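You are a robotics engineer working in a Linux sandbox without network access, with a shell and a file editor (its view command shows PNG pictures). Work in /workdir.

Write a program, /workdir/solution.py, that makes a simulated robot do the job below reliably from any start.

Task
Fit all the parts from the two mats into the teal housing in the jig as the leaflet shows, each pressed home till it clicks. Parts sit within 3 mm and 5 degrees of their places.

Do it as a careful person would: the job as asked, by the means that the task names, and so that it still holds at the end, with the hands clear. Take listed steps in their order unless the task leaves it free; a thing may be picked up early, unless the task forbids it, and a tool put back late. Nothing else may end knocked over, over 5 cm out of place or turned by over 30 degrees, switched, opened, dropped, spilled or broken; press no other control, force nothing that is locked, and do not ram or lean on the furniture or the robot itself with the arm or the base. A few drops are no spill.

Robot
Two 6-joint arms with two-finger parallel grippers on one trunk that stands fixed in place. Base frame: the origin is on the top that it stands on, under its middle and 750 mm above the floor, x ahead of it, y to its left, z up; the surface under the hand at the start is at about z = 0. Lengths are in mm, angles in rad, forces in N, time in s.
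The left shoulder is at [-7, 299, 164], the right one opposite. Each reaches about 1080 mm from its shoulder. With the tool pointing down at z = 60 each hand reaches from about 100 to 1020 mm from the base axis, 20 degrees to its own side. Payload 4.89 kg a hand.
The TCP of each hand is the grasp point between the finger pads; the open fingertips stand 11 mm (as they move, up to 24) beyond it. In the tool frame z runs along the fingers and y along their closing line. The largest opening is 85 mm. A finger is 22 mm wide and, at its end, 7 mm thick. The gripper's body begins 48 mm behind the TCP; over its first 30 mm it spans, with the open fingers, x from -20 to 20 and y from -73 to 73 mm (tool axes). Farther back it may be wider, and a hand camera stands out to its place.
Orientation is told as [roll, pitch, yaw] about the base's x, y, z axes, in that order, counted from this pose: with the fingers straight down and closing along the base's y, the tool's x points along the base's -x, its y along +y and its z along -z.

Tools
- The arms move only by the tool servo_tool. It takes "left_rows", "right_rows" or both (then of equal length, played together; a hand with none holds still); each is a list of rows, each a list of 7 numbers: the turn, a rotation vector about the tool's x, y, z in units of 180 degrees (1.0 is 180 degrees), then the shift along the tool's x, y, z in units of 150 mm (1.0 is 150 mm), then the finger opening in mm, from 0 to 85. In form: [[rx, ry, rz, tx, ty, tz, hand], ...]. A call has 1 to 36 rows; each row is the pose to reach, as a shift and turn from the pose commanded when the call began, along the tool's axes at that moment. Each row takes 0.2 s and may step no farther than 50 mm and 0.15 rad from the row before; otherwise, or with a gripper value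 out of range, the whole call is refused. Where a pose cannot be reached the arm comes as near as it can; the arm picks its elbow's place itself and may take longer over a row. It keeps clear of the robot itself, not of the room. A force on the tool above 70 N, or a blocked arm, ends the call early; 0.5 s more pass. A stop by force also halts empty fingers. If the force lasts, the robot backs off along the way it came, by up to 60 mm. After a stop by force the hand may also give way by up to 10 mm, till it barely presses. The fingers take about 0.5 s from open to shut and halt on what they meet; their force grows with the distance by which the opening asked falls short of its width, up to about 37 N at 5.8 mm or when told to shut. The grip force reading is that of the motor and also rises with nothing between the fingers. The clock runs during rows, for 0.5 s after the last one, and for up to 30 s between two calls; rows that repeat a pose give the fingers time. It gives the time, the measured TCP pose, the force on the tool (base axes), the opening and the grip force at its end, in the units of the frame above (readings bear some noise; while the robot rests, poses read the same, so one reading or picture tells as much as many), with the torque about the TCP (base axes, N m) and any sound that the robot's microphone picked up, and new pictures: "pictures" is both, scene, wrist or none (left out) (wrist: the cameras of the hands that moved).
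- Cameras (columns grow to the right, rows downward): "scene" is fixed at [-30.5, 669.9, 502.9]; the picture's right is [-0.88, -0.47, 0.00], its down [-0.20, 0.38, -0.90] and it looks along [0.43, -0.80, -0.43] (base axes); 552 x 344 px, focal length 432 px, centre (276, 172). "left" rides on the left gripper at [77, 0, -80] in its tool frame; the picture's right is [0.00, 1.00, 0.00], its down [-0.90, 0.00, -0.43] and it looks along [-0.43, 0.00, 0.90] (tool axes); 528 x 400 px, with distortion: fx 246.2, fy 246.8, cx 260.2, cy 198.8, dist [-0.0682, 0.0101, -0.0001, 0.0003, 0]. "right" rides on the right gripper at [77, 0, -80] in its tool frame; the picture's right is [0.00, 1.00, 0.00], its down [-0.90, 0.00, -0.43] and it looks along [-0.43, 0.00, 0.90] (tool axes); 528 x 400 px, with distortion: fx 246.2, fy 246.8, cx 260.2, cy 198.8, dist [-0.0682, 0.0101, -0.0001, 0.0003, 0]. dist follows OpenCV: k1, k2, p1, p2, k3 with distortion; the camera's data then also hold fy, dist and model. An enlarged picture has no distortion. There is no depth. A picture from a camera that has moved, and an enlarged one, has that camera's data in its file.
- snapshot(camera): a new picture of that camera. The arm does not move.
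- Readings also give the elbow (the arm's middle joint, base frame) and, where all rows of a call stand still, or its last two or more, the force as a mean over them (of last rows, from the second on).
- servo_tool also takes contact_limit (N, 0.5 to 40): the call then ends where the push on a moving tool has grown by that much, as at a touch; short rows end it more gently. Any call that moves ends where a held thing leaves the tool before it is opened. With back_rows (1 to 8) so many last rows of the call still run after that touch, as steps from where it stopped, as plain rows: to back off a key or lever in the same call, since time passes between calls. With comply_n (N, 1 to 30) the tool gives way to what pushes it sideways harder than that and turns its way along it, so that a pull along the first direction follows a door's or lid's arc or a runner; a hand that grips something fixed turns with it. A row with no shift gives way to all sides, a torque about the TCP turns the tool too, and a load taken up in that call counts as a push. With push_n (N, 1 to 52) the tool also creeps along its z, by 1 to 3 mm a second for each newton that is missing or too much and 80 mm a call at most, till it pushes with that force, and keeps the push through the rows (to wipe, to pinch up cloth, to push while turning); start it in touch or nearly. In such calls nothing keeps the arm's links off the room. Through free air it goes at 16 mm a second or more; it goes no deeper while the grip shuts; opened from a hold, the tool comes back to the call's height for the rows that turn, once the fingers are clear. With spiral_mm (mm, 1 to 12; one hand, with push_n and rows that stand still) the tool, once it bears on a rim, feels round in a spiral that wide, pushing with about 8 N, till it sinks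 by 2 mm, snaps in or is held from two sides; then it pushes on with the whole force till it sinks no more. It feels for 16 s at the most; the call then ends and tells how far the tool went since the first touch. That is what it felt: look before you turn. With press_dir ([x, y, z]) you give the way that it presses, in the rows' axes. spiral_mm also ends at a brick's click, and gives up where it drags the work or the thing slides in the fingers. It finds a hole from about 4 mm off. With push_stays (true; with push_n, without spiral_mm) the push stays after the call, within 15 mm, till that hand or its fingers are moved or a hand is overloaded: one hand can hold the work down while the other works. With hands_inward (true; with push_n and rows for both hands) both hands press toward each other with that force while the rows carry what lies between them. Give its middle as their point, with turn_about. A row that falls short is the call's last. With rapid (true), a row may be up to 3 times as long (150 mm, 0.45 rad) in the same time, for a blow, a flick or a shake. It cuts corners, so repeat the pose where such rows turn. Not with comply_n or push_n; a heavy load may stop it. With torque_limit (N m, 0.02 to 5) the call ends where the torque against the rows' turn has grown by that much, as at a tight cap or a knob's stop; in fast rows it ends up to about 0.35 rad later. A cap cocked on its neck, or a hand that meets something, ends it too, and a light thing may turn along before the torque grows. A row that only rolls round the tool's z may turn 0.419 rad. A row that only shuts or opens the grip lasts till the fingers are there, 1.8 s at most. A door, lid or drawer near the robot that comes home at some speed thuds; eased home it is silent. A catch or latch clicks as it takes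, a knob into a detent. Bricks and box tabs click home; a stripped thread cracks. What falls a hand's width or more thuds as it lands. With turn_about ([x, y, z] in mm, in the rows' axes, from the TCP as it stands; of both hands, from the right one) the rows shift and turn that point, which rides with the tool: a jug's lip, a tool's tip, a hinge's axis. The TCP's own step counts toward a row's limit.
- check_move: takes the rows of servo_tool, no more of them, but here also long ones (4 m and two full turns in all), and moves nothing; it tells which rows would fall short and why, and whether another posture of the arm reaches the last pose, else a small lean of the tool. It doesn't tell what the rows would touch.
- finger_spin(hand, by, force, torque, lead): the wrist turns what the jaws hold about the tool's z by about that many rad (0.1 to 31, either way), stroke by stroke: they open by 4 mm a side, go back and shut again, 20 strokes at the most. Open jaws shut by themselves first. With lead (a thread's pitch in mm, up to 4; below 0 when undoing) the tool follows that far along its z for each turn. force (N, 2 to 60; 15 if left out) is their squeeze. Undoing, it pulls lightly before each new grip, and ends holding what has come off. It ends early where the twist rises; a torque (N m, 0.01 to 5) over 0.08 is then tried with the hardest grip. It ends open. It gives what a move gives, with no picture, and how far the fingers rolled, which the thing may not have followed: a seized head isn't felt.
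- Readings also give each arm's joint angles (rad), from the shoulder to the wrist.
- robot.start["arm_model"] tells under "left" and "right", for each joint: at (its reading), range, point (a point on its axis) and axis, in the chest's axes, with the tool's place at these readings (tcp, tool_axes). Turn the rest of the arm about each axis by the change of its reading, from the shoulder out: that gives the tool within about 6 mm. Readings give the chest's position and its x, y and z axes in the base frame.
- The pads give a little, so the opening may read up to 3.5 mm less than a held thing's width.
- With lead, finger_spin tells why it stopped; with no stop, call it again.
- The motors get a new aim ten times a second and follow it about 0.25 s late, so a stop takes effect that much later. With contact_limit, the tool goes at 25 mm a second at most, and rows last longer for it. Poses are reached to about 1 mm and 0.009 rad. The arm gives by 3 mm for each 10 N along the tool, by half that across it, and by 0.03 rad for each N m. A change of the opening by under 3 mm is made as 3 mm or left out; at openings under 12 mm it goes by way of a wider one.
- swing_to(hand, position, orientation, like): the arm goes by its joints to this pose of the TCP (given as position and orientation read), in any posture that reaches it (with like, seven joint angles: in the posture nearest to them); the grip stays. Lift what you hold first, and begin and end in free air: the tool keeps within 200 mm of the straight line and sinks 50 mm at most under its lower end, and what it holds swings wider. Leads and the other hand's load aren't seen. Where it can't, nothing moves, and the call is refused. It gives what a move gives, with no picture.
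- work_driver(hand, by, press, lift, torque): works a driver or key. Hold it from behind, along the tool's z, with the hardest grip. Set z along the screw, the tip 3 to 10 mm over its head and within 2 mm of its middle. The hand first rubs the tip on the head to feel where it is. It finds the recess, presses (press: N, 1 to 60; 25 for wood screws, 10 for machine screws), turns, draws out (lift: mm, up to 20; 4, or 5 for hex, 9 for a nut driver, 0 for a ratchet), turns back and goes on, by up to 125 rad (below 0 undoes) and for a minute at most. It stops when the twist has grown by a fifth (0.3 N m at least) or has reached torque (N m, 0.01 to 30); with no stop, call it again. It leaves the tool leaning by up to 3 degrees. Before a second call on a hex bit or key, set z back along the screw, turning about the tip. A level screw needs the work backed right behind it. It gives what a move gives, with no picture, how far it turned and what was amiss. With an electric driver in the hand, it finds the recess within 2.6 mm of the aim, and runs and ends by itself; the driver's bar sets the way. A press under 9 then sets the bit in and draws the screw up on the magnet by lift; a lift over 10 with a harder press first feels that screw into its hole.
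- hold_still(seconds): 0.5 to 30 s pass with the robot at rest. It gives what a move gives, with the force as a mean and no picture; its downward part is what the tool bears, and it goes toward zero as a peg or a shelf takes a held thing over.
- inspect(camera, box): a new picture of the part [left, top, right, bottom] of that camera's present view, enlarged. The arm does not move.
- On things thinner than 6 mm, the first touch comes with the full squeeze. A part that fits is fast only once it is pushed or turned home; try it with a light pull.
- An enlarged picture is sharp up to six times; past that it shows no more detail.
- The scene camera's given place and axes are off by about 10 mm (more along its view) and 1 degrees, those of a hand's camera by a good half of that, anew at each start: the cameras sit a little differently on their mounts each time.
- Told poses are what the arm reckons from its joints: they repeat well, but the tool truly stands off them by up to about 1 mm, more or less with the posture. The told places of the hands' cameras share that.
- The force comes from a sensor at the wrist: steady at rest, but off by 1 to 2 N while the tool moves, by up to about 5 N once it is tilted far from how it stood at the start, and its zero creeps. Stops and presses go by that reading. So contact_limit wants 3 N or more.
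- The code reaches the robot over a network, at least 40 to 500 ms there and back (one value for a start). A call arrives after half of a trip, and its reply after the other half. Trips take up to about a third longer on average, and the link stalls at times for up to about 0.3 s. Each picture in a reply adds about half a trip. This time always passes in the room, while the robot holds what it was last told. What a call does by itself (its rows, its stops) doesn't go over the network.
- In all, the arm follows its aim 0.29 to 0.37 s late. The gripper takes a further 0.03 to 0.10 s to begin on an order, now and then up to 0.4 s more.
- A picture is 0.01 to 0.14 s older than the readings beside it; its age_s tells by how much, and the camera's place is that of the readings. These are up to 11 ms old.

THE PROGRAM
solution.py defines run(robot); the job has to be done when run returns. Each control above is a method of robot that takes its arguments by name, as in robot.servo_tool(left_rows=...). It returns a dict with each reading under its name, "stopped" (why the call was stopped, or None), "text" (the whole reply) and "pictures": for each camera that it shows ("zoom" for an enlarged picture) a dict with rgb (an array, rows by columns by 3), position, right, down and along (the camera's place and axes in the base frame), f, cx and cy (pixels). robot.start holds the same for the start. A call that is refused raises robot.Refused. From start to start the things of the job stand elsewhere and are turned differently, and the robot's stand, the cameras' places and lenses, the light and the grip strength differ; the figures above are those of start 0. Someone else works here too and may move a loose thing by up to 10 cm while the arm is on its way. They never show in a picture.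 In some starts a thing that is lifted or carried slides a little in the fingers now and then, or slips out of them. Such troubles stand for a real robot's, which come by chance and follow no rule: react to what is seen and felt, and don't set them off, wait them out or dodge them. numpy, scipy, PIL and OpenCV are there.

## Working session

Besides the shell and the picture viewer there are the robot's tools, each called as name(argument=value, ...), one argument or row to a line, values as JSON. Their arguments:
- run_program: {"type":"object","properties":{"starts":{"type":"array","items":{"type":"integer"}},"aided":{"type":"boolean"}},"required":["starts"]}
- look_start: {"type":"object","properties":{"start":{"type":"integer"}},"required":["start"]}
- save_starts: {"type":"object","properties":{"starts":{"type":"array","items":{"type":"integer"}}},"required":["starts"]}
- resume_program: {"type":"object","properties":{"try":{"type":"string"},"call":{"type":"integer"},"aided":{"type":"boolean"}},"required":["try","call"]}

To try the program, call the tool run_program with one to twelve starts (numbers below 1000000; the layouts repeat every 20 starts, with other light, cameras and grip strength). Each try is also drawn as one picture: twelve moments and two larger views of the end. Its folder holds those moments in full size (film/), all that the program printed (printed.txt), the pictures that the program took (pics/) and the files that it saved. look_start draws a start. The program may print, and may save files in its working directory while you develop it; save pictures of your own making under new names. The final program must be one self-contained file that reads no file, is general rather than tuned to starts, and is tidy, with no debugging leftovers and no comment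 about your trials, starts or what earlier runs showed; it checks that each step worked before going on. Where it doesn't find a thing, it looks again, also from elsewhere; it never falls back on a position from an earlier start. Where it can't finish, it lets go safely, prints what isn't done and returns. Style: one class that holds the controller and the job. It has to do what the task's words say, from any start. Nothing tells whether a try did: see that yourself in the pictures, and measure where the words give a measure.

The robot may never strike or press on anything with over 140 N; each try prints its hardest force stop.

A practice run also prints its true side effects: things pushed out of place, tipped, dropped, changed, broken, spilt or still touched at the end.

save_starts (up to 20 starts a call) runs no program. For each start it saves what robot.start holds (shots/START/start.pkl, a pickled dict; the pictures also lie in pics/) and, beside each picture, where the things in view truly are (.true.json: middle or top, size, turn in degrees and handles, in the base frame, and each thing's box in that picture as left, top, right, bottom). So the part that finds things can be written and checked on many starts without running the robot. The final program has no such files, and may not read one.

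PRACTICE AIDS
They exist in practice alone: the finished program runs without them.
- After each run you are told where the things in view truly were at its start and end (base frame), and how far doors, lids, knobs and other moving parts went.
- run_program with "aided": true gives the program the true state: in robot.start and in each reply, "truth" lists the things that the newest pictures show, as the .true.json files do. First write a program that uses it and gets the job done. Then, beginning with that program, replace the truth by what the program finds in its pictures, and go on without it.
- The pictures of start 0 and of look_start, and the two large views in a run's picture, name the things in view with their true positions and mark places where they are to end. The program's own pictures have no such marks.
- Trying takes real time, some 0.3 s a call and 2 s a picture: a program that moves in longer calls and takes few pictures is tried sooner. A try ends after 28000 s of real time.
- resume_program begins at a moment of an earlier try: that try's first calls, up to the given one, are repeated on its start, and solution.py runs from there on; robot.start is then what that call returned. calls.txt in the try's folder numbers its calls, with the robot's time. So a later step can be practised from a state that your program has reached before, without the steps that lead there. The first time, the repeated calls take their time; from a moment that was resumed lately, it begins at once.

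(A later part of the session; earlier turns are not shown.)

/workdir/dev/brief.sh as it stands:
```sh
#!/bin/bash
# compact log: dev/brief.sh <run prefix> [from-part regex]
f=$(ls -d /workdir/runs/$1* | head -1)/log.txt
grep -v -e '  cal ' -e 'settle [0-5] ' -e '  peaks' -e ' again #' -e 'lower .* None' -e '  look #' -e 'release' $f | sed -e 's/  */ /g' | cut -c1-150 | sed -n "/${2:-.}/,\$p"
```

run_program(
  starts=[35,18,19,29,31,32,34,37,20,21,22,23],
)

```text
start 35: the program ran to its end; ended at 1626 s after 2107 calls; force stops 0; side effects: none; picture: runs/031_start35/film.png
truly, at the start (base frame, mm): main camera middle [294.0, 672.0, 15.0], turned -104.0 degrees; wide-angle camera middle [308.0, 724.0, 14.0], turned -104.0 degrees; earpiece speaker middle [321.0, 774.0, 14.0], turned -104.0 degrees; selfie camera middle [333.0, 821.0, 14.0], turned -104.0 degrees; headphone socket middle [258.0, 842.0, 14.0], turned -104.0 degrees; mainboard middle [342.0, 360.0, 13.0], turned -81.0 degrees; battery pack middle [211.0, 703.0, 14.0], turned -104.0 degrees; side key module middle [261.0, 315.0, 13.0], turned -81.0 degrees; aerial module middle [269.0, 268.0, 13.0], turned -81.0 degrees; buzzer motor middle [130.0, 772.0, 13.0], turned -104.0 degrees; loudspeaker middle [116.0, 718.0, 14.0], turned -104.0 degrees; card reader middle [352.0, 292.0, 12.0], turned -81.0 degrees; shield can middle [360.0, 239.0, 12.0], turned -81.0 degrees; charging coil middle [242.0, 782.0, 12.0], turned -104.0 degrees; link board middle [244.0, 361.0, 12.0], turned -81.0 degrees; long cover plate middle [149.0, 847.0, 12.0], turned -104.0 degrees
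truly, at the end (base frame, mm): main camera middle [375.0, 554.0, 15.0], turned -90.0 degrees; wide-angle camera middle [354.0, 554.0, 15.0], turned -90.0 degrees; earpiece speaker middle [380.0, 531.0, 14.0], turned -90.0 degrees; selfie camera middle [380.0, 514.0, 14.0], turned -90.0 degrees; headphone socket middle [378.0, 501.0, 14.0], turned -92.0 degrees; mainboard middle [354.0, 519.0, 13.0], turned -90.0 degrees; battery pack middle [301.0, 538.0, 14.0], turned -90.0 degrees; aerial module middle [281.0, 503.0, 13.0], turned -90.0 degrees; buzzer motor middle [255.0, 555.0, 14.0], turned -90.0 degrees; loudspeaker middle [239.0, 553.0, 14.0], turned -89.0 degrees; charging board middle [245.0, 516.0, 14.0], turned -90.0 degrees; card reader middle [354.0, 531.0, 17.0], turned -91.0 degrees; charging coil middle [303.0, 538.0, 18.0], turned -90.0 degrees; link board middle [301.0, 503.0, 18.0], turned -86.0 degrees; short cover plate middle [378.0, 520.0, 18.0], turned -91.0 degrees; long cover plate middle [239.0, 530.0, 18.0], turned -91.0 degrees
Not fitted: link board

start 18: the program ran to its end; ended at 1283 s after 890 calls; force stops 0; side effects: none; picture: runs/031_start18/film.png
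truly, at the start (base frame, mm): main camera middle [396.0, 124.0, 15.0], turned -92.0 degrees; wide-angle camera middle [398.0, 178.0, 14.0], turned -92.0 degrees; earpiece speaker middle [400.0, 230.0, 14.0], turned -92.0 degrees; selfie camera middle [402.0, 278.0, 14.0], turned -92.0 degrees; headphone socket middle [324.0, 283.0, 14.0], turned -92.0 degrees; mainboard middle [424.0, -185.0, 13.0], turned -85.0 degrees; battery pack middle [308.0, 137.0, 14.0], turned -92.0 degrees; side key module middle [341.0, -224.0, 13.0], turned -85.0 degrees; aerial module middle [345.0, -272.0, 13.0], turned -85.0 degrees; buzzer motor middle [214.0, 187.0, 13.0], turned -92.0 degrees; loudspeaker middle [212.0, 132.0, 14.0], turned -92.0 degrees; charging board middle [235.0, -201.0, 14.0], turned -85.0 degrees; card reader middle [429.0, -253.0, 12.0], turned -85.0 degrees; shield can middle [434.0, -307.0, 12.0], turned -85.0 degrees; charging coil middle [322.0, 221.0, 12.0], turned -92.0 degrees; link board middle [327.0, -177.0, 12.0], turned -85.0 degrees
truly, at the end (base frame, mm): main camera middle [375.0, 4.0, 15.0], turned -91.0 degrees; wide-angle camera middle [354.0, 4.0, 15.0], turned -90.0 degrees; earpiece speaker middle [380.0, -19.0, 14.0], turned -90.0 degrees; selfie camera middle [380.0, -37.0, 14.0], turned -90.0 degrees; mainboard middle [354.0, -31.0, 13.0], turned -90.0 degrees; battery pack middle [301.0, -12.0, 14.0], turned -90.0 degrees; aerial module middle [281.0, -48.0, 13.0], turned -91.0 degrees; buzzer motor middle [255.0, 5.0, 14.0], turned -90.0 degrees; loudspeaker middle [239.0, 2.0, 14.0], turned -90.0 degrees; charging board middle [245.0, -35.0, 14.0], turned -90.0 degrees; card reader middle [354.0, -19.0, 17.0], turned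 -90.0 degrees; shield can middle [354.0, -36.0, 17.0], turned -89.0 degrees; charging coil middle [303.0, -12.0, 18.0], turned -90.0 degrees; link board middle [301.0, -48.0, 17.0], turned -89.0 degrees; short cover plate middle [378.0, -30.0, 18.0], turned -90.0 degrees; long cover plate middle [239.0, -20.0, 18.0], turned -90.0 degrees
All parts clicked home.

start 19: the program ran to its end; ended at 1394 s after 963 calls; force stops 0; side effects: none; picture: runs/031_start19/film.png
truly, at the start (base frame, mm): main camera middle [380.0, 192.0, 15.0], turned -82.0 degrees; wide-angle camera middle [372.0, 245.0, 14.0], turned -82.0 degrees; earpiece speaker middle [365.0, 297.0, 14.0], turned -82.0 degrees; selfie camera middle [359.0, 345.0, 14.0], turned -82.0 degrees; headphone socket middle [281.0, 336.0, 14.0], turned -82.0 degrees; mainboard middle [294.0, -105.0, 13.0], turned -62.0 degrees; battery pack middle [291.0, 190.0, 14.0], turned -82.0 degrees; side key module middle [233.0, -173.0, 13.0], turned -62.0 degrees; aerial module middle [255.0, -216.0, 13.0], turned -62.0 degrees; buzzer motor middle [190.0, 223.0, 13.0], turned -82.0 degrees; loudspeaker middle [197.0, 167.0, 14.0], turned -82.0 degrees; charging board middle [126.0, -193.0, 14.0], turned -62.0 degrees; shield can middle [351.0, -213.0, 12.0], turned -62.0 degrees; charging coil middle [290.0, 275.0, 12.0], turned -82.0 degrees; link board middle [202.0, -135.0, 12.0], turned -62.0 degrees; short cover plate middle [169.0, -263.0, 12.0], turned -62.0 degrees
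truly, at the end (base frame, mm): main camera middle [375.0, 54.0, 15.0], turned -90.0 degrees; wide-angle camera middle [354.0, 54.0, 15.0], turned -90.0 degrees; earpiece speaker middle [380.0, 31.0, 14.0], turned -90.0 degrees; selfie camera middle [380.0, 14.0, 14.0], turned -90.0 degrees; battery pack middle [301.0, 38.0, 14.0], turned -90.0 degrees; aerial module middle [281.0, 3.0, 13.0], turned -91.0 degrees; buzzer motor middle [255.0, 55.0, 14.0], turned -90.0 degrees; loudspeaker middle [239.0, 53.0, 14.0], turned -92.0 degrees; charging board middle [245.0, 16.0, 14.0], turned -90.0 degrees; shield can middle [354.0, 15.0, 17.0], turned -91.0 degrees; charging coil middle [303.0, 39.0, 18.0], turned -90.0 degrees; link board middle [301.0, 3.0, 17.0], turned -90.0 degrees; short cover plate middle [219.0, -218.0, 4.0], turned -67.0 degrees; long cover plate middle [239.0, 30.0, 18.0], turned -90.0 degrees
Not fitted: short cover

start 29: the program ran to its end; ended at 1200 s after 899 calls; force stops 0; side effects: none; picture: runs/031_start29/film.png
truly, at the start (base frame, mm): main camera middle [436.0, 135.0, 15.0], turned -75.0 degrees; wide-angle camera middle [422.0, 187.0, 14.0], turned -75.0 degrees; earpiece speaker middle [409.0, 237.0, 14.0], turned -75.0 degrees; selfie camera middle [396.0, 284.0, 14.0], turned -75.0 degrees; headphone socket middle [320.0, 265.0, 14.0], turned -75.0 degrees; mainboard middle [407.0, -230.0, 13.0], turned -80.0 degrees; battery pack middle [349.0, 121.0, 14.0], turned -75.0 degrees; side key module middle [328.0, -277.0, 13.0], turned -80.0 degrees; aerial module middle [337.0, -324.0, 13.0], turned -80.0 degrees; buzzer motor middle [244.0, 141.0, 13.0], turned -75.0 degrees; loudspeaker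 middle [259.0, 87.0, 14.0], turned -75.0 degrees; charging board middle [220.0, -264.0, 14.0], turned -80.0 degrees; card reader middle [419.0, -297.0, 12.0], turned -80.0 degrees; shield can middle [429.0, -350.0, 12.0], turned -80.0 degrees; charging coil middle [336.0, 205.0, 12.0], turned -75.0 degrees; link board middle [309.0, -232.0, 12.0], turned -80.0 degrees
truly, at the end (base frame, mm): main camera middle [375.0, -46.0, 15.0], turned -89.0 degrees; wide-angle camera middle [354.0, -46.0, 15.0], turned -90.0 degrees; earpiece speaker middle [380.0, -69.0, 14.0], turned -90.0 degrees; selfie camera middle [380.0, -87.0, 14.0], turned -90.0 degrees; mainboard middle [354.0, -81.0, 13.0], turned -90.0 degrees; battery pack middle [301.0, -62.0, 14.0], turned -90.0 degrees; side key module middle [319.0, -98.0, 13.0], turned -90.0 degrees; aerial module middle [281.0, -98.0, 13.0], turned -90.0 degrees; buzzer motor middle [255.0, -45.0, 14.0], turned -90.0 degrees; loudspeaker middle [239.0, -48.0, 14.0], turned -92.0 degrees; charging board middle [245.0, -85.0, 14.0], turned -90.0 degrees; card reader middle [354.0, -69.0, 17.0], turned -89.0 degrees; shield can middle [354.0, -86.0, 17.0], turned -91.0 degrees; charging coil middle [303.0, -62.0, 18.0], turned -90.0 degrees; link board middle [301.0, -98.0, 17.0], turned -90.0 degrees; short cover plate middle [378.0, -80.0, 18.0], turned -91.0 degrees
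All parts clicked home.

start 31: the program ran to its end; ended at 1236 s after 908 calls; force stops 0; side effects: none; picture: runs/031_start31/film.png
truly, at the start (base frame, mm): main camera middle [406.0, 205.0, 15.0], turned -91.0 degrees; wide-angle camera middle [407.0, 259.0, 14.0], turned -91.0 degrees; earpiece speaker middle [408.0, 311.0, 14.0], turned -91.0 degrees; selfie camera middle [408.0, 359.0, 14.0], turned -91.0 degrees; mainboard middle [344.0, -153.0, 13.0], turned -99.0 degrees; battery pack middle [318.0, 216.0, 14.0], turned -91.0 degrees; side key module middle [254.0, -172.0, 13.0], turned -99.0 degrees; aerial module middle [247.0, -219.0, 13.0], turned -99.0 degrees; loudspeaker middle [222.0, 208.0, 14.0], turned -91.0 degrees; charging board middle [157.0, -124.0, 14.0], turned -99.0 degrees; card reader middle [334.0, -220.0, 12.0], turned -99.0 degrees; shield can middle [325.0, -274.0, 12.0], turned -99.0 degrees; charging coil middle [329.0, 300.0, 12.0], turned -91.0 degrees; link board middle [252.0, -123.0, 12.0], turned -99.0 degrees; short cover plate middle [150.0, -206.0, 12.0], turned -99.0 degrees; long cover plate middle [224.0, 342.0, 12.0], turned -91.0 degrees
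truly, at the end (base frame, mm): main camera middle [375.0, 54.0, 15.0], turned -90.0 degrees; wide-angle camera middle [354.0, 54.0, 15.0], turned -90.0 degrees; earpiece speaker middle [380.0, 31.0, 14.0], turned -88.0 degrees; selfie camera middle [380.0, 13.0, 14.0], turned -90.0 degrees; battery pack middle [301.0, 38.0, 14.0], turned -90.0 degrees; aerial module middle [281.0, 2.0, 13.0], turned -90.0 degrees; buzzer motor middle [255.0, 55.0, 14.0], turned -90.0 degrees; loudspeaker middle [239.0, 52.0, 14.0], turned -89.0 degrees; charging board middle [245.0, 15.0, 14.0], turned -89.0 degrees; link board middle [301.0, 2.0, 17.0], turned -91.0 degrees; long cover plate middle [239.0, 30.0, 18.0], turned -90.0 degrees
Not fitted: charging coil

start 32: the program ran to its end; ended at 1467 s after 909 calls; force stops 0; side effects: none; picture: runs/031_start32/film.png
truly, at the start (base frame, mm): main camera middle [460.0, 100.0, 15.0], turned -82.0 degrees; wide-angle camera middle [452.0, 153.0, 14.0], turned -82.0 degrees; earpiece speaker middle [444.0, 205.0, 14.0], turned -82.0 degrees; selfie camera middle [438.0, 252.0, 14.0], turned -82.0 degrees; headphone socket middle [360.0, 243.0, 14.0], turned -82.0 degrees; mainboard middle [429.0, -213.0, 13.0], turned -77.0 degrees; battery pack middle [371.0, 97.0, 14.0], turned -82.0 degrees; side key module middle [353.0, -263.0, 13.0], turned -77.0 degrees; aerial module middle [363.0, -310.0, 13.0], turned -77.0 degrees; buzzer motor middle [269.0, 129.0, 13.0], turned -82.0 degrees; loudspeaker middle [277.0, 73.0, 14.0], turned -82.0 degrees; charging board middle [244.0, -255.0, 14.0], turned -77.0 degrees; card reader middle [444.0, -279.0, 12.0], turned -77.0 degrees; shield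 can middle [456.0, -332.0, 12.0], turned -77.0 degrees; charging coil middle [369.0, 182.0, 12.0], turned -82.0 degrees; link board middle [332.0, -219.0, 12.0], turned -77.0 degrees
truly, at the end (base frame, mm): main camera middle [375.0, -46.0, 15.0], turned -90.0 degrees; battery pack middle [301.0, -62.0, 14.0], turned -90.0 degrees; side key module middle [319.0, -98.0, 13.0], turned -89.0 degrees; aerial module middle [281.0, -98.0, 13.0], turned -90.0 degrees; buzzer motor middle [255.0, -45.0, 14.0], turned -89.0 degrees; loudspeaker middle [239.0, -48.0, 14.0], turned -92.0 degrees; charging board middle [245.0, -85.0, 14.0], turned -90.0 degrees; charging coil middle [303.0, -62.0, 18.0], turned -90.0 degrees; link board middle [301.0, -97.0, 17.0], turned -90.0 degrees; long cover plate middle [239.0, -70.0, 18.0], turned -90.0 degrees
All parts clicked home.

start 34: the program ran to its end; ended at 1122 s after 835 calls; force stops 0; side effects: none; picture: runs/031_start34/film.png
truly, at the start (base frame, mm): main camera middle [397.0, 174.0, 15.0], turned -102.0 degrees; wide-angle camera middle [408.0, 227.0, 14.0], turned -102.0 degrees; earpiece speaker middle [419.0, 278.0, 14.0], turned -102.0 degrees; selfie camera middle [429.0, 325.0, 14.0], turned -102.0 degrees; headphone socket middle [353.0, 343.0, 14.0], turned -102.0 degrees; mainboard middle [429.0, -198.0, 13.0], turned -113.0 degrees; battery pack middle [313.0, 202.0, 14.0], turned -102.0 degrees; side key module middle [337.0, -193.0, 13.0], turned -113.0 degrees; aerial module middle [318.0, -237.0, 13.0], turned -113.0 degrees; buzzer motor middle [229.0, 267.0, 13.0], turned -102.0 degrees; loudspeaker middle [217.0, 212.0, 14.0], turned -102.0 degrees;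 charging board middle [255.0, -122.0, 14.0], turned -113.0 degrees; charging coil middle [340.0, 283.0, 12.0], turned -102.0 degrees; link board middle [347.0, -145.0, 12.0], turned -113.0 degrees; short cover plate middle [228.0, -200.0, 12.0], turned -113.0 degrees; long cover plate middle [245.0, 344.0, 12.0], turned -102.0 degrees
truly, at the end (base frame, mm): battery pack middle [301.0, 38.0, 14.0], turned -90.0 degrees; aerial module middle [281.0, 3.0, 13.0], turned -90.0 degrees; buzzer motor middle [255.0, 55.0, 14.0], turned -90.0 degrees; loudspeaker middle [239.0, 53.0, 14.0], turned -90.0 degrees; charging board middle [245.0, 16.0, 14.0], turned -90.0 degrees; charging coil middle [303.0, 39.0, 18.0], turned -89.0 degrees; link board middle [301.0, 3.0, 17.0], turned -90.0 degrees; long cover plate middle [239.0, 30.0, 18.0], turned -91.0 degrees
All parts clicked home.

start 37: the program ran to its end; ended at 1312 s after 842 calls; force stops 0; side effects: none; picture: runs/031_start37/film.png
truly, at the start (base frame, mm): main camera middle [421.0, 119.0, 15.0], turned -85.0 degrees; wide-angle camera middle [416.0, 173.0, 14.0], turned -85.0 degrees; earpiece speaker middle [411.0, 225.0, 14.0], turned -85.0 degrees; selfie camera middle [407.0, 272.0, 14.0], turned -85.0 degrees; mainboard middle [403.0, -232.0, 13.0], turned -84.0 degrees; battery pack middle [333.0, 121.0, 14.0], turned -85.0 degrees; side key module middle [321.0, -273.0, 13.0], turned -84.0 degrees; aerial module middle [326.0, -321.0, 13.0], turned -84.0 degrees; loudspeaker middle [238.0, 102.0, 14.0], turned -85.0 degrees; charging board middle [214.0, -252.0, 14.0], turned -84.0 degrees; card reader middle [410.0, -300.0, 12.0], turned -84.0 degrees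; shield can middle [415.0, -354.0, 12.0], turned -84.0 degrees; charging coil middle [335.0, 205.0, 12.0], turned -85.0 degrees; link board middle [306.0, -226.0, 12.0], turned -84.0 degrees; short cover plate middle [228.0, -333.0, 12.0], turned -84.0 degrees; long cover plate middle [225.0, 235.0, 12.0], turned -85.0 degrees
truly, at the end (base frame, mm): main camera middle [375.0, -46.0, 15.0], turned -90.0 degrees; wide-angle camera middle [354.0, -46.0, 15.0], turned -90.0 degrees; earpiece speaker middle [380.0, -69.0, 14.0], turned -91.0 degrees; selfie camera middle [379.0, -87.0, 14.0], turned -92.0 degrees; mainboard middle [354.0, -81.0, 13.0], turned -90.0 degrees; battery pack middle [300.0, -62.0, 14.0], turned -90.0 degrees; aerial module middle [280.0, -98.0, 13.0], turned -91.0 degrees; buzzer motor middle [255.0, -45.0, 14.0], turned -90.0 degrees; loudspeaker middle [239.0, -48.0, 14.0], turned -90.0 degrees; charging board middle [245.0, -85.0, 14.0], turned -90.0 degrees; card reader middle [354.0, -69.0, 17.0], turned -90.0 degrees; shield can middle [354.0, -86.0, 17.0], turned -91.0 degrees; charging coil middle [302.0, -62.0, 18.0], turned -90.0 degrees; link board middle [300.0, -98.0, 17.0], turned -90.0 degrees; short cover plate middle [377.0, -80.0, 18.0], turned -90.0 degrees; long cover plate middle [238.0, -70.0, 18.0], turned -90.0 degrees
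All parts clicked home.

start 20: the program ran to its end; ended at 1387 s after 910 calls; force stops 0; side effects: none; picture: runs/031_start20/film.png
truly, at the start (base frame, mm): main camera middle [362.0, 87.0, 15.0], turned -91.0 degrees; wide-angle camera middle [362.0, 141.0, 14.0], turned -91.0 degrees; earpiece speaker middle [363.0, 193.0, 14.0], turned -91.0 degrees; selfie camera middle [363.0, 241.0, 14.0], turned -91.0 degrees; headphone socket middle [285.0, 244.0, 14.0], turned -91.0 degrees; mainboard middle [388.0, -229.0, 13.0], turned -88.0 degrees; battery pack middle [274.0, 98.0, 14.0], turned -91.0 degrees; side key module middle [304.0, -264.0, 13.0], turned -88.0 degrees; aerial module middle [306.0, -312.0, 13.0], turned -88.0 degrees; buzzer motor middle [178.0, 145.0, 13.0], turned -91.0 degrees; loudspeaker middle [178.0, 89.0, 14.0], turned -91.0 degrees; charging board middle [198.0, -237.0, 14.0], turned -88.0 degrees; card reader middle [391.0, -296.0, 12.0], turned -88.0 degrees; shield can middle [393.0, -350.0, 12.0], turned -88.0 degrees; charging coil middle [285.0, 182.0, 12.0], turned -91.0 degrees; link board middle [292.0, -217.0, 12.0], turned -88.0 degrees
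truly, at the end (base frame, mm): mainboard middle [354.0, -81.0, 13.0], turned -90.0 degrees; battery pack middle [301.0, -62.0, 14.0], turned -90.0 degrees; aerial module middle [281.0, -97.0, 13.0], turned -89.0 degrees; buzzer motor middle [255.0, -45.0, 14.0], turned -90.0 degrees; loudspeaker middle [239.0, -47.0, 14.0], turned -90.0 degrees; charging board middle [245.0, -84.0, 14.0], turned -90.0 degrees; card reader middle [354.0, -69.0, 17.0], turned -88.0 degrees; charging coil middle [303.0, -62.0, 18.0], turned -90.0 degrees; link board middle [301.0, -97.0, 17.0], turned -89.0 degrees; long cover plate middle [239.0, -70.0, 18.0], turned -90.0 degrees
All parts clicked home.

start 21: the program ran to its end; ended at 1289 s after 881 calls; force stops 0; side effects: none; picture: runs/031_start21/film.png
truly, at the start (base frame, mm): main camera middle [416.0, 91.0, 15.0], turned -92.0 degrees; wide-angle camera middle [418.0, 145.0, 14.0], turned -92.0 degrees; earpiece speaker middle [419.0, 197.0, 14.0], turned -92.0 degrees; selfie camera middle [421.0, 245.0, 14.0], turned -92.0 degrees; headphone socket middle [343.0, 249.0, 14.0], turned -92.0 degrees; mainboard middle [416.0, -244.0, 13.0], turned -89.0 degrees; battery pack middle [328.0, 104.0, 14.0], turned -92.0 degrees; side key module middle [331.0, -279.0, 13.0], turned -89.0 degrees; aerial module middle [332.0, -327.0, 13.0], turned -89.0 degrees; loudspeaker middle [232.0, 97.0, 14.0], turned -92.0 degrees; charging board middle [226.0, -249.0, 14.0], turned -89.0 degrees; card reader middle [418.0, -312.0, 12.0], turned -89.0 degrees; shield can middle [419.0, -366.0, 12.0], turned -89.0 degrees; charging coil middle [341.0, 188.0, 12.0], turned -92.0 degrees; link board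 middle [320.0, -231.0, 12.0], turned -89.0 degrees; short cover plate middle [235.0, -331.0, 12.0], turned -89.0 degrees
truly, at the end (base frame, mm): main camera middle [375.0, -46.0, 15.0], turned -91.0 degrees; wide-angle camera middle [354.0, -46.0, 15.0], turned -90.0 degrees; earpiece speaker middle [380.0, -69.0, 14.0], turned -90.0 degrees; selfie camera middle [380.0, -87.0, 14.0], turned -90.0 degrees; headphone socket middle [378.0, -99.0, 14.0], turned -92.0 degrees; mainboard middle [354.0, -81.0, 13.0], turned -90.0 degrees; battery pack middle [301.0, -62.0, 14.0], turned -90.0 degrees; side key module middle [319.0, -98.0, 13.0], turned -90.0 degrees; aerial module middle [281.0, -98.0, 13.0], turned -91.0 degrees; buzzer motor middle [255.0, -45.0, 14.0], turned -90.0 degrees; loudspeaker middle [239.0, -47.0, 14.0], turned -90.0 degrees; charging board middle [245.0, -85.0, 14.0], turned -91.0 degrees; card reader middle [354.0, -69.0, 17.0], turned -90.0 degrees; shield can middle [354.0, -86.0, 17.0], turned -89.0 degrees; charging coil middle [303.0, -62.0, 18.0], turned -90.0 degrees; link board middle [301.0, -98.0, 17.0], turned -90.0 degrees
All parts clicked home.

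start 22: the program ran to its end; ended at 1088 s after 815 calls; force stops 0; side effects: none; picture: runs/031_start22/film.png
truly, at the start (base frame, mm): main camera middle [414.0, 160.0, 15.0], turned -80.0 degrees; wide-angle camera middle [405.0, 213.0, 14.0], turned -80.0 degrees; earpiece speaker middle [396.0, 265.0, 14.0], turned -80.0 degrees; selfie camera middle [388.0, 312.0, 14.0], turned -80.0 degrees; headphone socket middle [311.0, 301.0, 14.0], turned -80.0 degrees; mainboard middle [351.0, -163.0, 13.0], turned -82.0 degrees; battery pack middle [325.0, 155.0, 14.0], turned -80.0 degrees; side key module middle [270.0, -206.0, 13.0], turned -82.0 degrees; aerial module middle [276.0, -254.0, 13.0], turned -82.0 degrees; buzzer motor middle [223.0, 185.0, 13.0], turned -80.0 degrees; loudspeaker middle [232.0, 130.0, 14.0], turned -80.0 degrees; charging board middle [163.0, -188.0, 14.0], turned -82.0 degrees; card reader middle [360.0, -231.0, 12.0], turned -82.0 degrees; shield can middle [367.0, -284.0, 12.0], turned -82.0 degrees; charging coil middle [321.0, 240.0, 12.0], turned -80.0 degrees; link board middle [254.0, -160.0, 12.0], turned -82.0 degrees
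truly, at the end (base frame, mm): main camera middle [375.0, 4.0, 15.0], turned -91.0 degrees; wide-angle camera middle [354.0, 4.0, 15.0], turned -90.0 degrees; earpiece speaker middle [380.0, -19.0, 14.0], turned -91.0 degrees; selfie camera middle [380.0, -36.0, 14.0], turned -89.0 degrees; headphone socket middle [378.0, -49.0, 14.0], turned -90.0 degrees; mainboard middle [354.0, -31.0, 13.0], turned -90.0 degrees; battery pack middle [301.0, -12.0, 14.0], turned -90.0 degrees; side key module middle [319.0, -48.0, 13.0], turned -89.0 degrees; aerial module middle [281.0, -47.0, 13.0], turned -90.0 degrees; buzzer motor middle [255.0, 5.0, 14.0], turned -89.0 degrees; loudspeaker middle [239.0, 3.0, 14.0], turned -89.0 degrees; charging board middle [245.0, -34.0, 14.0], turned -90.0 degrees; card reader middle [354.0, -19.0, 17.0], turned -88.0 degrees; shield can middle [354.0, -35.0, 17.0], turned -89.0 degrees; charging coil middle [303.0, -12.0, 18.0], turned -90.0 degrees; link board middle [301.0, -47.0, 17.0], turned -90.0 degrees
All parts clicked home.

start 23: the program ran to its end; ended at 1120 s after 829 calls; force stops 0; side effects: none; picture: runs/031_start23/film.png
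truly, at the start (base frame, mm): main camera middle [390.0, 18.0, 15.0], turned -95.0 degrees; wide-angle camera middle [395.0, 71.0, 14.0], turned -95.0 degrees; earpiece speaker middle [400.0, 123.0, 14.0], turned -95.0 degrees; selfie camera middle [404.0, 171.0, 14.0], turned -95.0 degrees; headphone socket middle [327.0, 180.0, 14.0], turned -95.0 degrees; mainboard middle [386.0, -297.0, 13.0], turned -100.0 degrees; battery pack middle [303.0, 36.0, 14.0], turned -95.0 degrees; side key module middle [296.0, -313.0, 13.0], turned -100.0 degrees; aerial module middle [287.0, -361.0, 13.0], turned -100.0 degrees; buzzer motor middle [212.0, 90.0, 13.0], turned -95.0 degrees; loudspeaker middle [207.0, 35.0, 14.0], turned -95.0 degrees; charging board middle [199.0, -264.0, 14.0], turned -100.0 degrees; card reader middle [374.0, -364.0, 12.0], turned -100.0 degrees; shield can middle [365.0, -417.0, 12.0], turned -100.0 degrees; charging coil middle [321.0, 118.0, 12.0], turned -95.0 degrees; link board middle [295.0, -264.0, 12.0], turned -100.0 degrees
truly, at the end (base frame, mm): main camera middle [375.0, -96.0, 15.0], turned -90.0 degrees; wide-angle camera middle [354.0, -96.0, 15.0], turned -89.0 degrees; earpiece speaker middle [380.0, -119.0, 14.0], turned -89.0 degrees; selfie camera middle [380.0, -137.0, 14.0], turned -89.0 degrees; headphone socket middle [378.0, -149.0, 14.0], turned -92.0 degrees; mainboard middle [354.0, -131.0, 13.0], turned -90.0 degrees; battery pack middle [301.0, -112.0, 14.0], turned -90.0 degrees; side key module middle [319.0, -148.0, 13.0], turned -89.0 degrees; aerial module middle [281.0, -148.0, 13.0], turned -90.0 degrees; buzzer motor middle [255.0, -95.0, 14.0], turned -90.0 degrees; loudspeaker middle [239.0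, -98.0, 14.0], turned -90.0 degrees; charging board middle [245.0, -135.0, 14.0], turned -90.0 degrees; card reader middle [354.0, -119.0, 17.0], turned -90.0 degrees; shield can middle [354.0, -136.0, 17.0], turned -90.0 degrees; charging coil middle [303.0, -113.0, 18.0], turned -90.0 degrees; link board middle [301.0, -148.0, 17.0], turned -90.0 degrees
All parts clicked home.
```

```bash
cd /workdir; dev/brief.sh 031_start35 '== link' | head -70; echo; dev/brief.sh 031_start19 '== short' | head -70
```

```text
== link board 960.50 c1102
 support 9.45 1.78 2.68
 grasp [ 5.03 0. 20.4 ] deg[ 0. 25.8 0. ] 9.00
 short by 0.31 0.20
 grip 8.70 24.50 [-0.4, 2.1, 0.3]
 inhand #114 c1244 0.73 [0.14 0.25 0.65] deg[14.5 -1.5 0.1]
 lies [0.61 0.72 1.25] deg[-0.1 -2.5 6. ] miss 5.95
 poke [-7.35 0. 24.98] 0.15 0
 slid [-0.25 0.16 0.06] deg[ 0.1 0.1 -0.2] [-0.5 0.6 3.7] 
 lies [0.13 0.42 1.2 ] deg[ 0. -4. 5.9] miss 5.51
 poke [-7.35 0. 24.98] 0.15 0
 slid [-0.31 0.65 0.15] deg[-0.1 0. 0.3] [-0.4 0.6 3.9] 
 lies [0.17 0.51 0.88] deg[ 0.1 -3.1 5.7] miss 5.44
 poke [-7.35 0. 24.98] 0.15 0
 slid [ 0.03 0.25 -0.1 ] deg[-0.1 -0.1 -0.4] [1.5 2.2 2.8] 
 lies [-0.05 0.31 1.31] deg[ 0.1 -3.6 5.6] miss 5.20
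 poke [-7.35 0. 24.98] 0.15 0
 slid [ 0.59 -0.23 -0.31] deg[ 0.2 0.2 -0.1] [0. 1.8 1.1] 
 lies [-0.04 0.34 1.38] deg[ 0.2 -4.6 5.7] miss 5.27
 poke [-7.35 0. 24.98] 0.15 0
 slid [-0.29 0.44 0.06] deg[ 0.2 0.3 -0. ] [-0.6 1.8 3.4] 
 lies [0.06 0.12 1.06] deg[ 0.3 -4.9 5.6] miss 4.95
 poke [-7.35 0. 24.98] 0.15 0
 slid [-0.49 0.14 -0.38] deg[-0.1 -0.1 0.1] [-0.7 0.7 3.9] 
 lies [0.18 0.33 1.27] deg[-0. -3.9 5.6] miss 5.16
 poke [-7.35 0. 24.98] 0.15 0
 slid [0.1 0.12 0.11] deg[-0.2 -0.1 -0.1] [-1. 0.5 3.6] 
 lies [0.21 0.1 1.26] deg[ 0.1 -4. 5.5] miss 4.85
 poke [-7.35 0. 24.98] 0.15 0
 slid [-0.09 0.3 -0.12] deg[-0.1 -0.2 0.2] [-0.8 0.8 3.7] 
 lies [0.58 0.55 1.41] deg[-0.2 -2.6 5.2] miss 5.09
 poke [-7.35 0. 24.98] 0.15 0
 slid [-0.5 0.43 -0.08] deg[ 0.2 0.2 -0. ] [-0.4 1. 3.7] 
 lies [0.31 0.51 1.09] deg[ 0.3 -3.9 5.2] miss 5.00
 poke [-7.35 0. 24.98] 0.15 0
 slid [-0.43 0.3 -0.27] deg[-0.1 -0.1 -0.1] [-0.7 0.7 3.1] 
 lies [0.1 0.51 1.04] deg[ 0.6 -4.5 5.1] miss 4.93
 poke [-7.35 0. 24.98] 0.15 0
 slid [-0.34 0.51 -0.15] deg[0.1 0.3 0.2] [-0.3 1.1 2.9] 
 lies [0.17 0.4 1.26] deg[ 0.4 -3.5 5.1] miss 4.78
 poke [-7.35 0. 24.98] 0.15 0
 slid [-0.25 0.21 -0.24] deg[ 0. -0.1 -0.3] [-0.7 1.1 3.6] 
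 lies [0.44 0.35 1.29] deg[-0.1 -2.4 5.1] miss 4.76
 poke [-7.35 0. 24.98] 0.15 0
 slid [ 0.05 0.17 -0.2 ] deg[-0.5 0. -0.3] [0.6 2.1 2.6] 
 lies [0.05 0.46 1.25] deg[ 0.5 -3.8 4.8] miss 4.62
 poke [-7.35 0. 24.98] 0.15 0
 slid [ 0.07 0.32 -0.19] deg[-0.2 -0.2 -0. ] [0.6 2.3 2.3] 
 lies [0.09 0.67 1.21] deg[ 0.5 -3.5 4.8] miss 4.77
 poke [-7.35 0. 24.98] 0.15 0
 slid [ 0.11 0.11 -0.19] deg[-0.2 0.3 -0.4] [0.5 1.4 3. ] 
 lies [-0.07 0.45 1.15] deg[ 0.5 -3.8 4.7] miss 4.47
 poke [-7.35 0. 24.98] 0.15 0
 slid [ 0.17 0.26 -0.18] deg[ 0.2 0.2 -0.1] [0.3 2.4 3.2] 
 lies [0.13 0.41 1.19] deg[ 0.4 -3.8 4.6] miss 4.39
 poke [-7.35 0. 24.98] 0.15 0
 slid [-0.13 0.3 -0.12] deg[ 0.1 0.1 -0.1] [0.9 2.1 2.6] 
 lies [-0.29 0.46 1.24] deg[ 0.1 -4.2 4.6] miss 4.50
 poke [-7.35 0. 24.98] 0.15 0
 slid [ 0.19 0.33 -0.07] deg[-0. -0. -0.3] [-0.6 1.6 3.5] 
 lies [0.15 0.32 1.2 ] deg[ 0.2 -3.9 4.8] miss 4.44
 poke [-7.35 0. 24.98] 0.15 0
 slid [ 0.56 0.55 -0.32] deg[-0.3 -0.1 -0.1] [0.6 2.3 2.3] 
 lies [-0.11 0.32 1.21] deg[ 0.1 -4.4 4.4] miss 4.14
 poke [-7.35 0. 24.98] 0.15 0
 slid [-0.35 0.27 0.05] deg[-0.1 -0.1 0. ] [-1. 1.5 2.8] 
 lies [0.56 0.42 1.35] deg[ 0.2 -3. 4.4] miss 4.31
 poke [-7.35 0. 24.98] 0.15 0
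 slid [-0.35 0.21 -0.15] deg[-0.1 0. 0.1] [0.6 1.6 2.6] 
 lies [0.18 0.18 1.1 ] deg[-0.6 -3.3 4.4] miss 3.98

== short cover 1072.00 c747
 support 10.76 0.42 0.53
 grasp [ 0. 0. 20.12] deg[ -0. -0. -90.] 19.30
 short by 0.05 -0.40
 grip 19.20 10.40 [0.1, 0.0, -0.2]
 ! c768 stopped in row 6 (left hand): the held thing left the tool; the commanded p {}
 support 3.34 -0.16 0.53
 grasp [ 0. 0. 20.12] deg[ -0. -0. -90.] 19.30
 ! c792 stopped in row 5 (left hand): the force on the tool changed by as much as w {}
 short by 2.04 0.20
 grip 14.00 0.20 [-0.4, -0.1, 2.0]
 support 2.82 0.36 0.58
 grasp [ 0. 0. 18.15] deg[0. 0. 0.] 42.00
 ! c812 stopped in row 5 (left hand): the force on the tool changed by as much as w {}
 short by 1.28 0.70
 grip 37.20 1.80 [-0.8, 1.6, 6.6]
 support 3.23 -0.05 0.53
 grasp [ 0. 0. 20.12] deg[ -0. -0. -90.] 19.30
 ! c832 stopped in row 5 (left hand): the force on the tool changed by as much as w {}
 short by 2.08 0.40
 grip 13.50 0.60 [0.1, -0.1, 3.0]
 support 3.49 -0.30 0.57
 grasp [ 0. 0. 18.15] deg[0. 0. 0.] 42.00
 settle 15 [0.11 0.04 0.66]
 short by 0.66 10.70
 grip 39.50 3.10 [-0.9, 2.2, 15.8]
 ! c870 stopped in row 3 (left hand): the held thing left the tool; the commanded p {}
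 support 3.25 -0.07 0.53
 grasp [ 0. 0. 20.12] deg[ -0. -0. -90.] 19.30
 ! c887 stopped in row 5 (left hand): the force on the tool changed by as much as w {}
 short by 2.27 0.20
 grip 13.50 0.30 [-0.8, 1.1, 3.6]
RESULT short cover False
== long cover 1277.00 c891
 support 11.81 -0.46 0.55
 grasp [ 0. 0. 14.17] deg[0. 0. 0.] 62.00
 short by -0.38 -1.00
 grip 61.90 10.90 [-0.4, 1.2, -1.0]
 inhand #141 c914 1.00 [ 0.21 -0.83 0.81] deg[-2.6 0.1 -0.1]
 settle 8 [-0.09 0.35 0.44]
 lies [-0.05 0.54 2.51] deg[-0.2 3.3 -6.4] miss 3.90
 poke [ 1. 0. 22.74] 0.00 36
 slid [ 0.36 0.51 -0.1 ] deg[-0.2 -0.1 0.4] [-1. 0.5 4.3] 
 lies [0.38 0.34 1.86] deg[-0.8 3. -2.4] miss 1.86
 poke [ 1. 0. 22.74] 0.00 36
 slid [-0.38 0.09 0.9 ] deg[ 0.1 -0. -0.2] [-0.7 0.9 2. ] 
 lies [0.32 0.32 1.4 ] deg[ 0.5 1.8 -0.2] miss 0.54
 poke [ 0. 0. 23.6] 0.00 0
 press 2.6:0 1.8:2 1.6:6 1.4:8 1.0:14 0.1:16snap c956
 lies [0.32 0.38 0.23] deg[ 0.6 1.5 -0.1] miss 0.55
RESULT long cover True
```

```bash
cd /workdir && sed -n '/== charging coil/,/== link/p' runs/031_start31/log.txt | sed -e 's/  */ /g' | cut -c1-170 | head -70
```

```text
== charging coil 931.10 c689
 peaks 0.79(329,299) 0.58(323,299) 0.34(342,-155) 0.33(322,215)
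 look #109 c692 1.00 [329.18 299.94 11.95] deg[ 0.3 0. -0.9]
 again #110 c697 0.77 [329.44 299.67 12.05] deg[ 1.1 0.3 -1. ]
 support 11.07 0.13 0.58
 grasp [ 0. 0. 17.81] deg[ -0. -0. -90.] 44.00
 settle 1 [0.03 0.11 0.24]
 short by 0.24 -0.80
 grip 43.90 12.90 [-0.4, 0.8, -0.6]
 ! c705 stopped in row 16 (left hand): the held thing left the tool; the commanded {}
 peaks 0.70(315,105) 0.53(309,105) 0.46(368,25) 0.45(365,11)
 look #115 c715 0.96 [315.43 106.12 6.2 ] deg[-15.3 -0.3 1.2]
 again #116 c720 0.57 [315.7 106.5 6.26] deg[-7. 0. 1.3]
 peaks 0.75(316,106) 0.56(310,106) 0.47(368,24) 0.46(365,11)
 look #121 c729 0.98 [315.68 106. 6.21] deg[-15.2 -0.4 1.2]
 again #122 c734 0.59 [316.06 106.51 6.13] deg[-6.9 0.1 1.3]
 peaks 0.76(315,105) 0.56(309,105) 0.46(245,12) 0.46(367,24)
 look #127 c743 0.98 [315.67 106.06 6.22] deg[-15.1 -0.4 1.2]
 again #128 c748 0.59 [315.77 106.34 6.36] deg[-6.9 0.9 1. ]
 peaks 0.74(315,106) 0.56(310,106) 0.46(245,12) 0.45(368,24)
 look #133 c757 0.98 [315.66 105.95 6.4 ] deg[-15.3 -0.5 1.2]
 again #134 c762 0.56 [315.91 106.34 6.21] deg[-7. 0.7 1.1]
 peaks 0.75(315,105) 0.56(310,105) 0.46(368,24) 0.46(245,12)
 look #139 c771 0.97 [315.65 106.24 6.26] deg[-15.3 -0.4 1.1]
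 again #140 c776 0.58 [315.64 106.46 6. ] deg[-6.8 0.2 1.3]
RESULT charging coil False
== link board 1027.40 c776
```

```bash
cd /workdir && sed -n '/== link board/,/slid/p' runs/031_start35/log.txt | sed -e 's/  */ /g' | cut -c1-170; cat dev/show.py; python3 dev/show.py 031_start35 3 1 112 113 114 115 116 117
```

```text
== link board 960.50 c1102
 peaks 0.80(245,361) 0.60(252,362) 0.57(237,360) 0.50(246,356)
 look #107 c1109 0.84 [245.01 361.84 11.05] deg[-0.4 0.7 8.6]
 peaks 0.77(245,361) 0.64(310,503) 0.62(327,503) 0.62(286,502)
 look #112 c1186 0.93 [243.32 361.59 12.06] deg[-0. -1.7 8.7]
 again #113 c1235 1.00 [243.19 361.36 12.04] deg[ 0. -1.1 8.7]
 support 9.45 1.78 2.68
 grasp [ 5.03 0. 20.4 ] deg[ 0. 25.8 0. ] 9.00
 settle 1 [0.35 0.06 0.28]
 short by 0.31 0.20
 grip 8.70 24.50 [-0.4, 2.1, 0.3]
 inhand #114 c1244 0.73 [0.14 0.25 0.65] deg[14.5 -1.5 0.1]
 lower 11.41 None
 settle 1 [ 0.19 -0.15 -0.16]
 release [ 0.19 -0.12 11.24] deg[-0. 0.1 0.2] [-0.7, 2.3, 0.1]
 look #115 c1251 0.89 [300.19 503.75 17.65] deg[-0. -2.5 6. ]
 lies [0.61 0.72 1.25] deg[-0.1 -2.5 6. ] miss 5.95
 poke [-7.35 0. 24.98] 0.15 0
 slid [-0.25 0.16 0.06] deg[ 0.1 0.1 -0.2] [-0.5 0.6 3.7] 
exec(open('/workdir/dev/v.py').read())
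run=sorted(glob.glob('/workdir/runs/%s*'%sys.argv[1]))[0]; cols=int(sys.argv[2]); sc=float(sys.argv[3]); ims=[]
for a in sys.argv[4:]:
    for f in ([f'{run}/v{int(a):03d}.pkl'] if a.isdigit() else sorted(glob.glob(run+'/v*.pkl'))):
        v=vload(f)
        if a.isdigit() or v.tag==a or v.part==a: ims.append(overlay(v,PT[v.part].edges,v.pose,f'{v.number} {v.tag} {v.share:.2f}'))
sheet(ims,cols,scale=sc)
```

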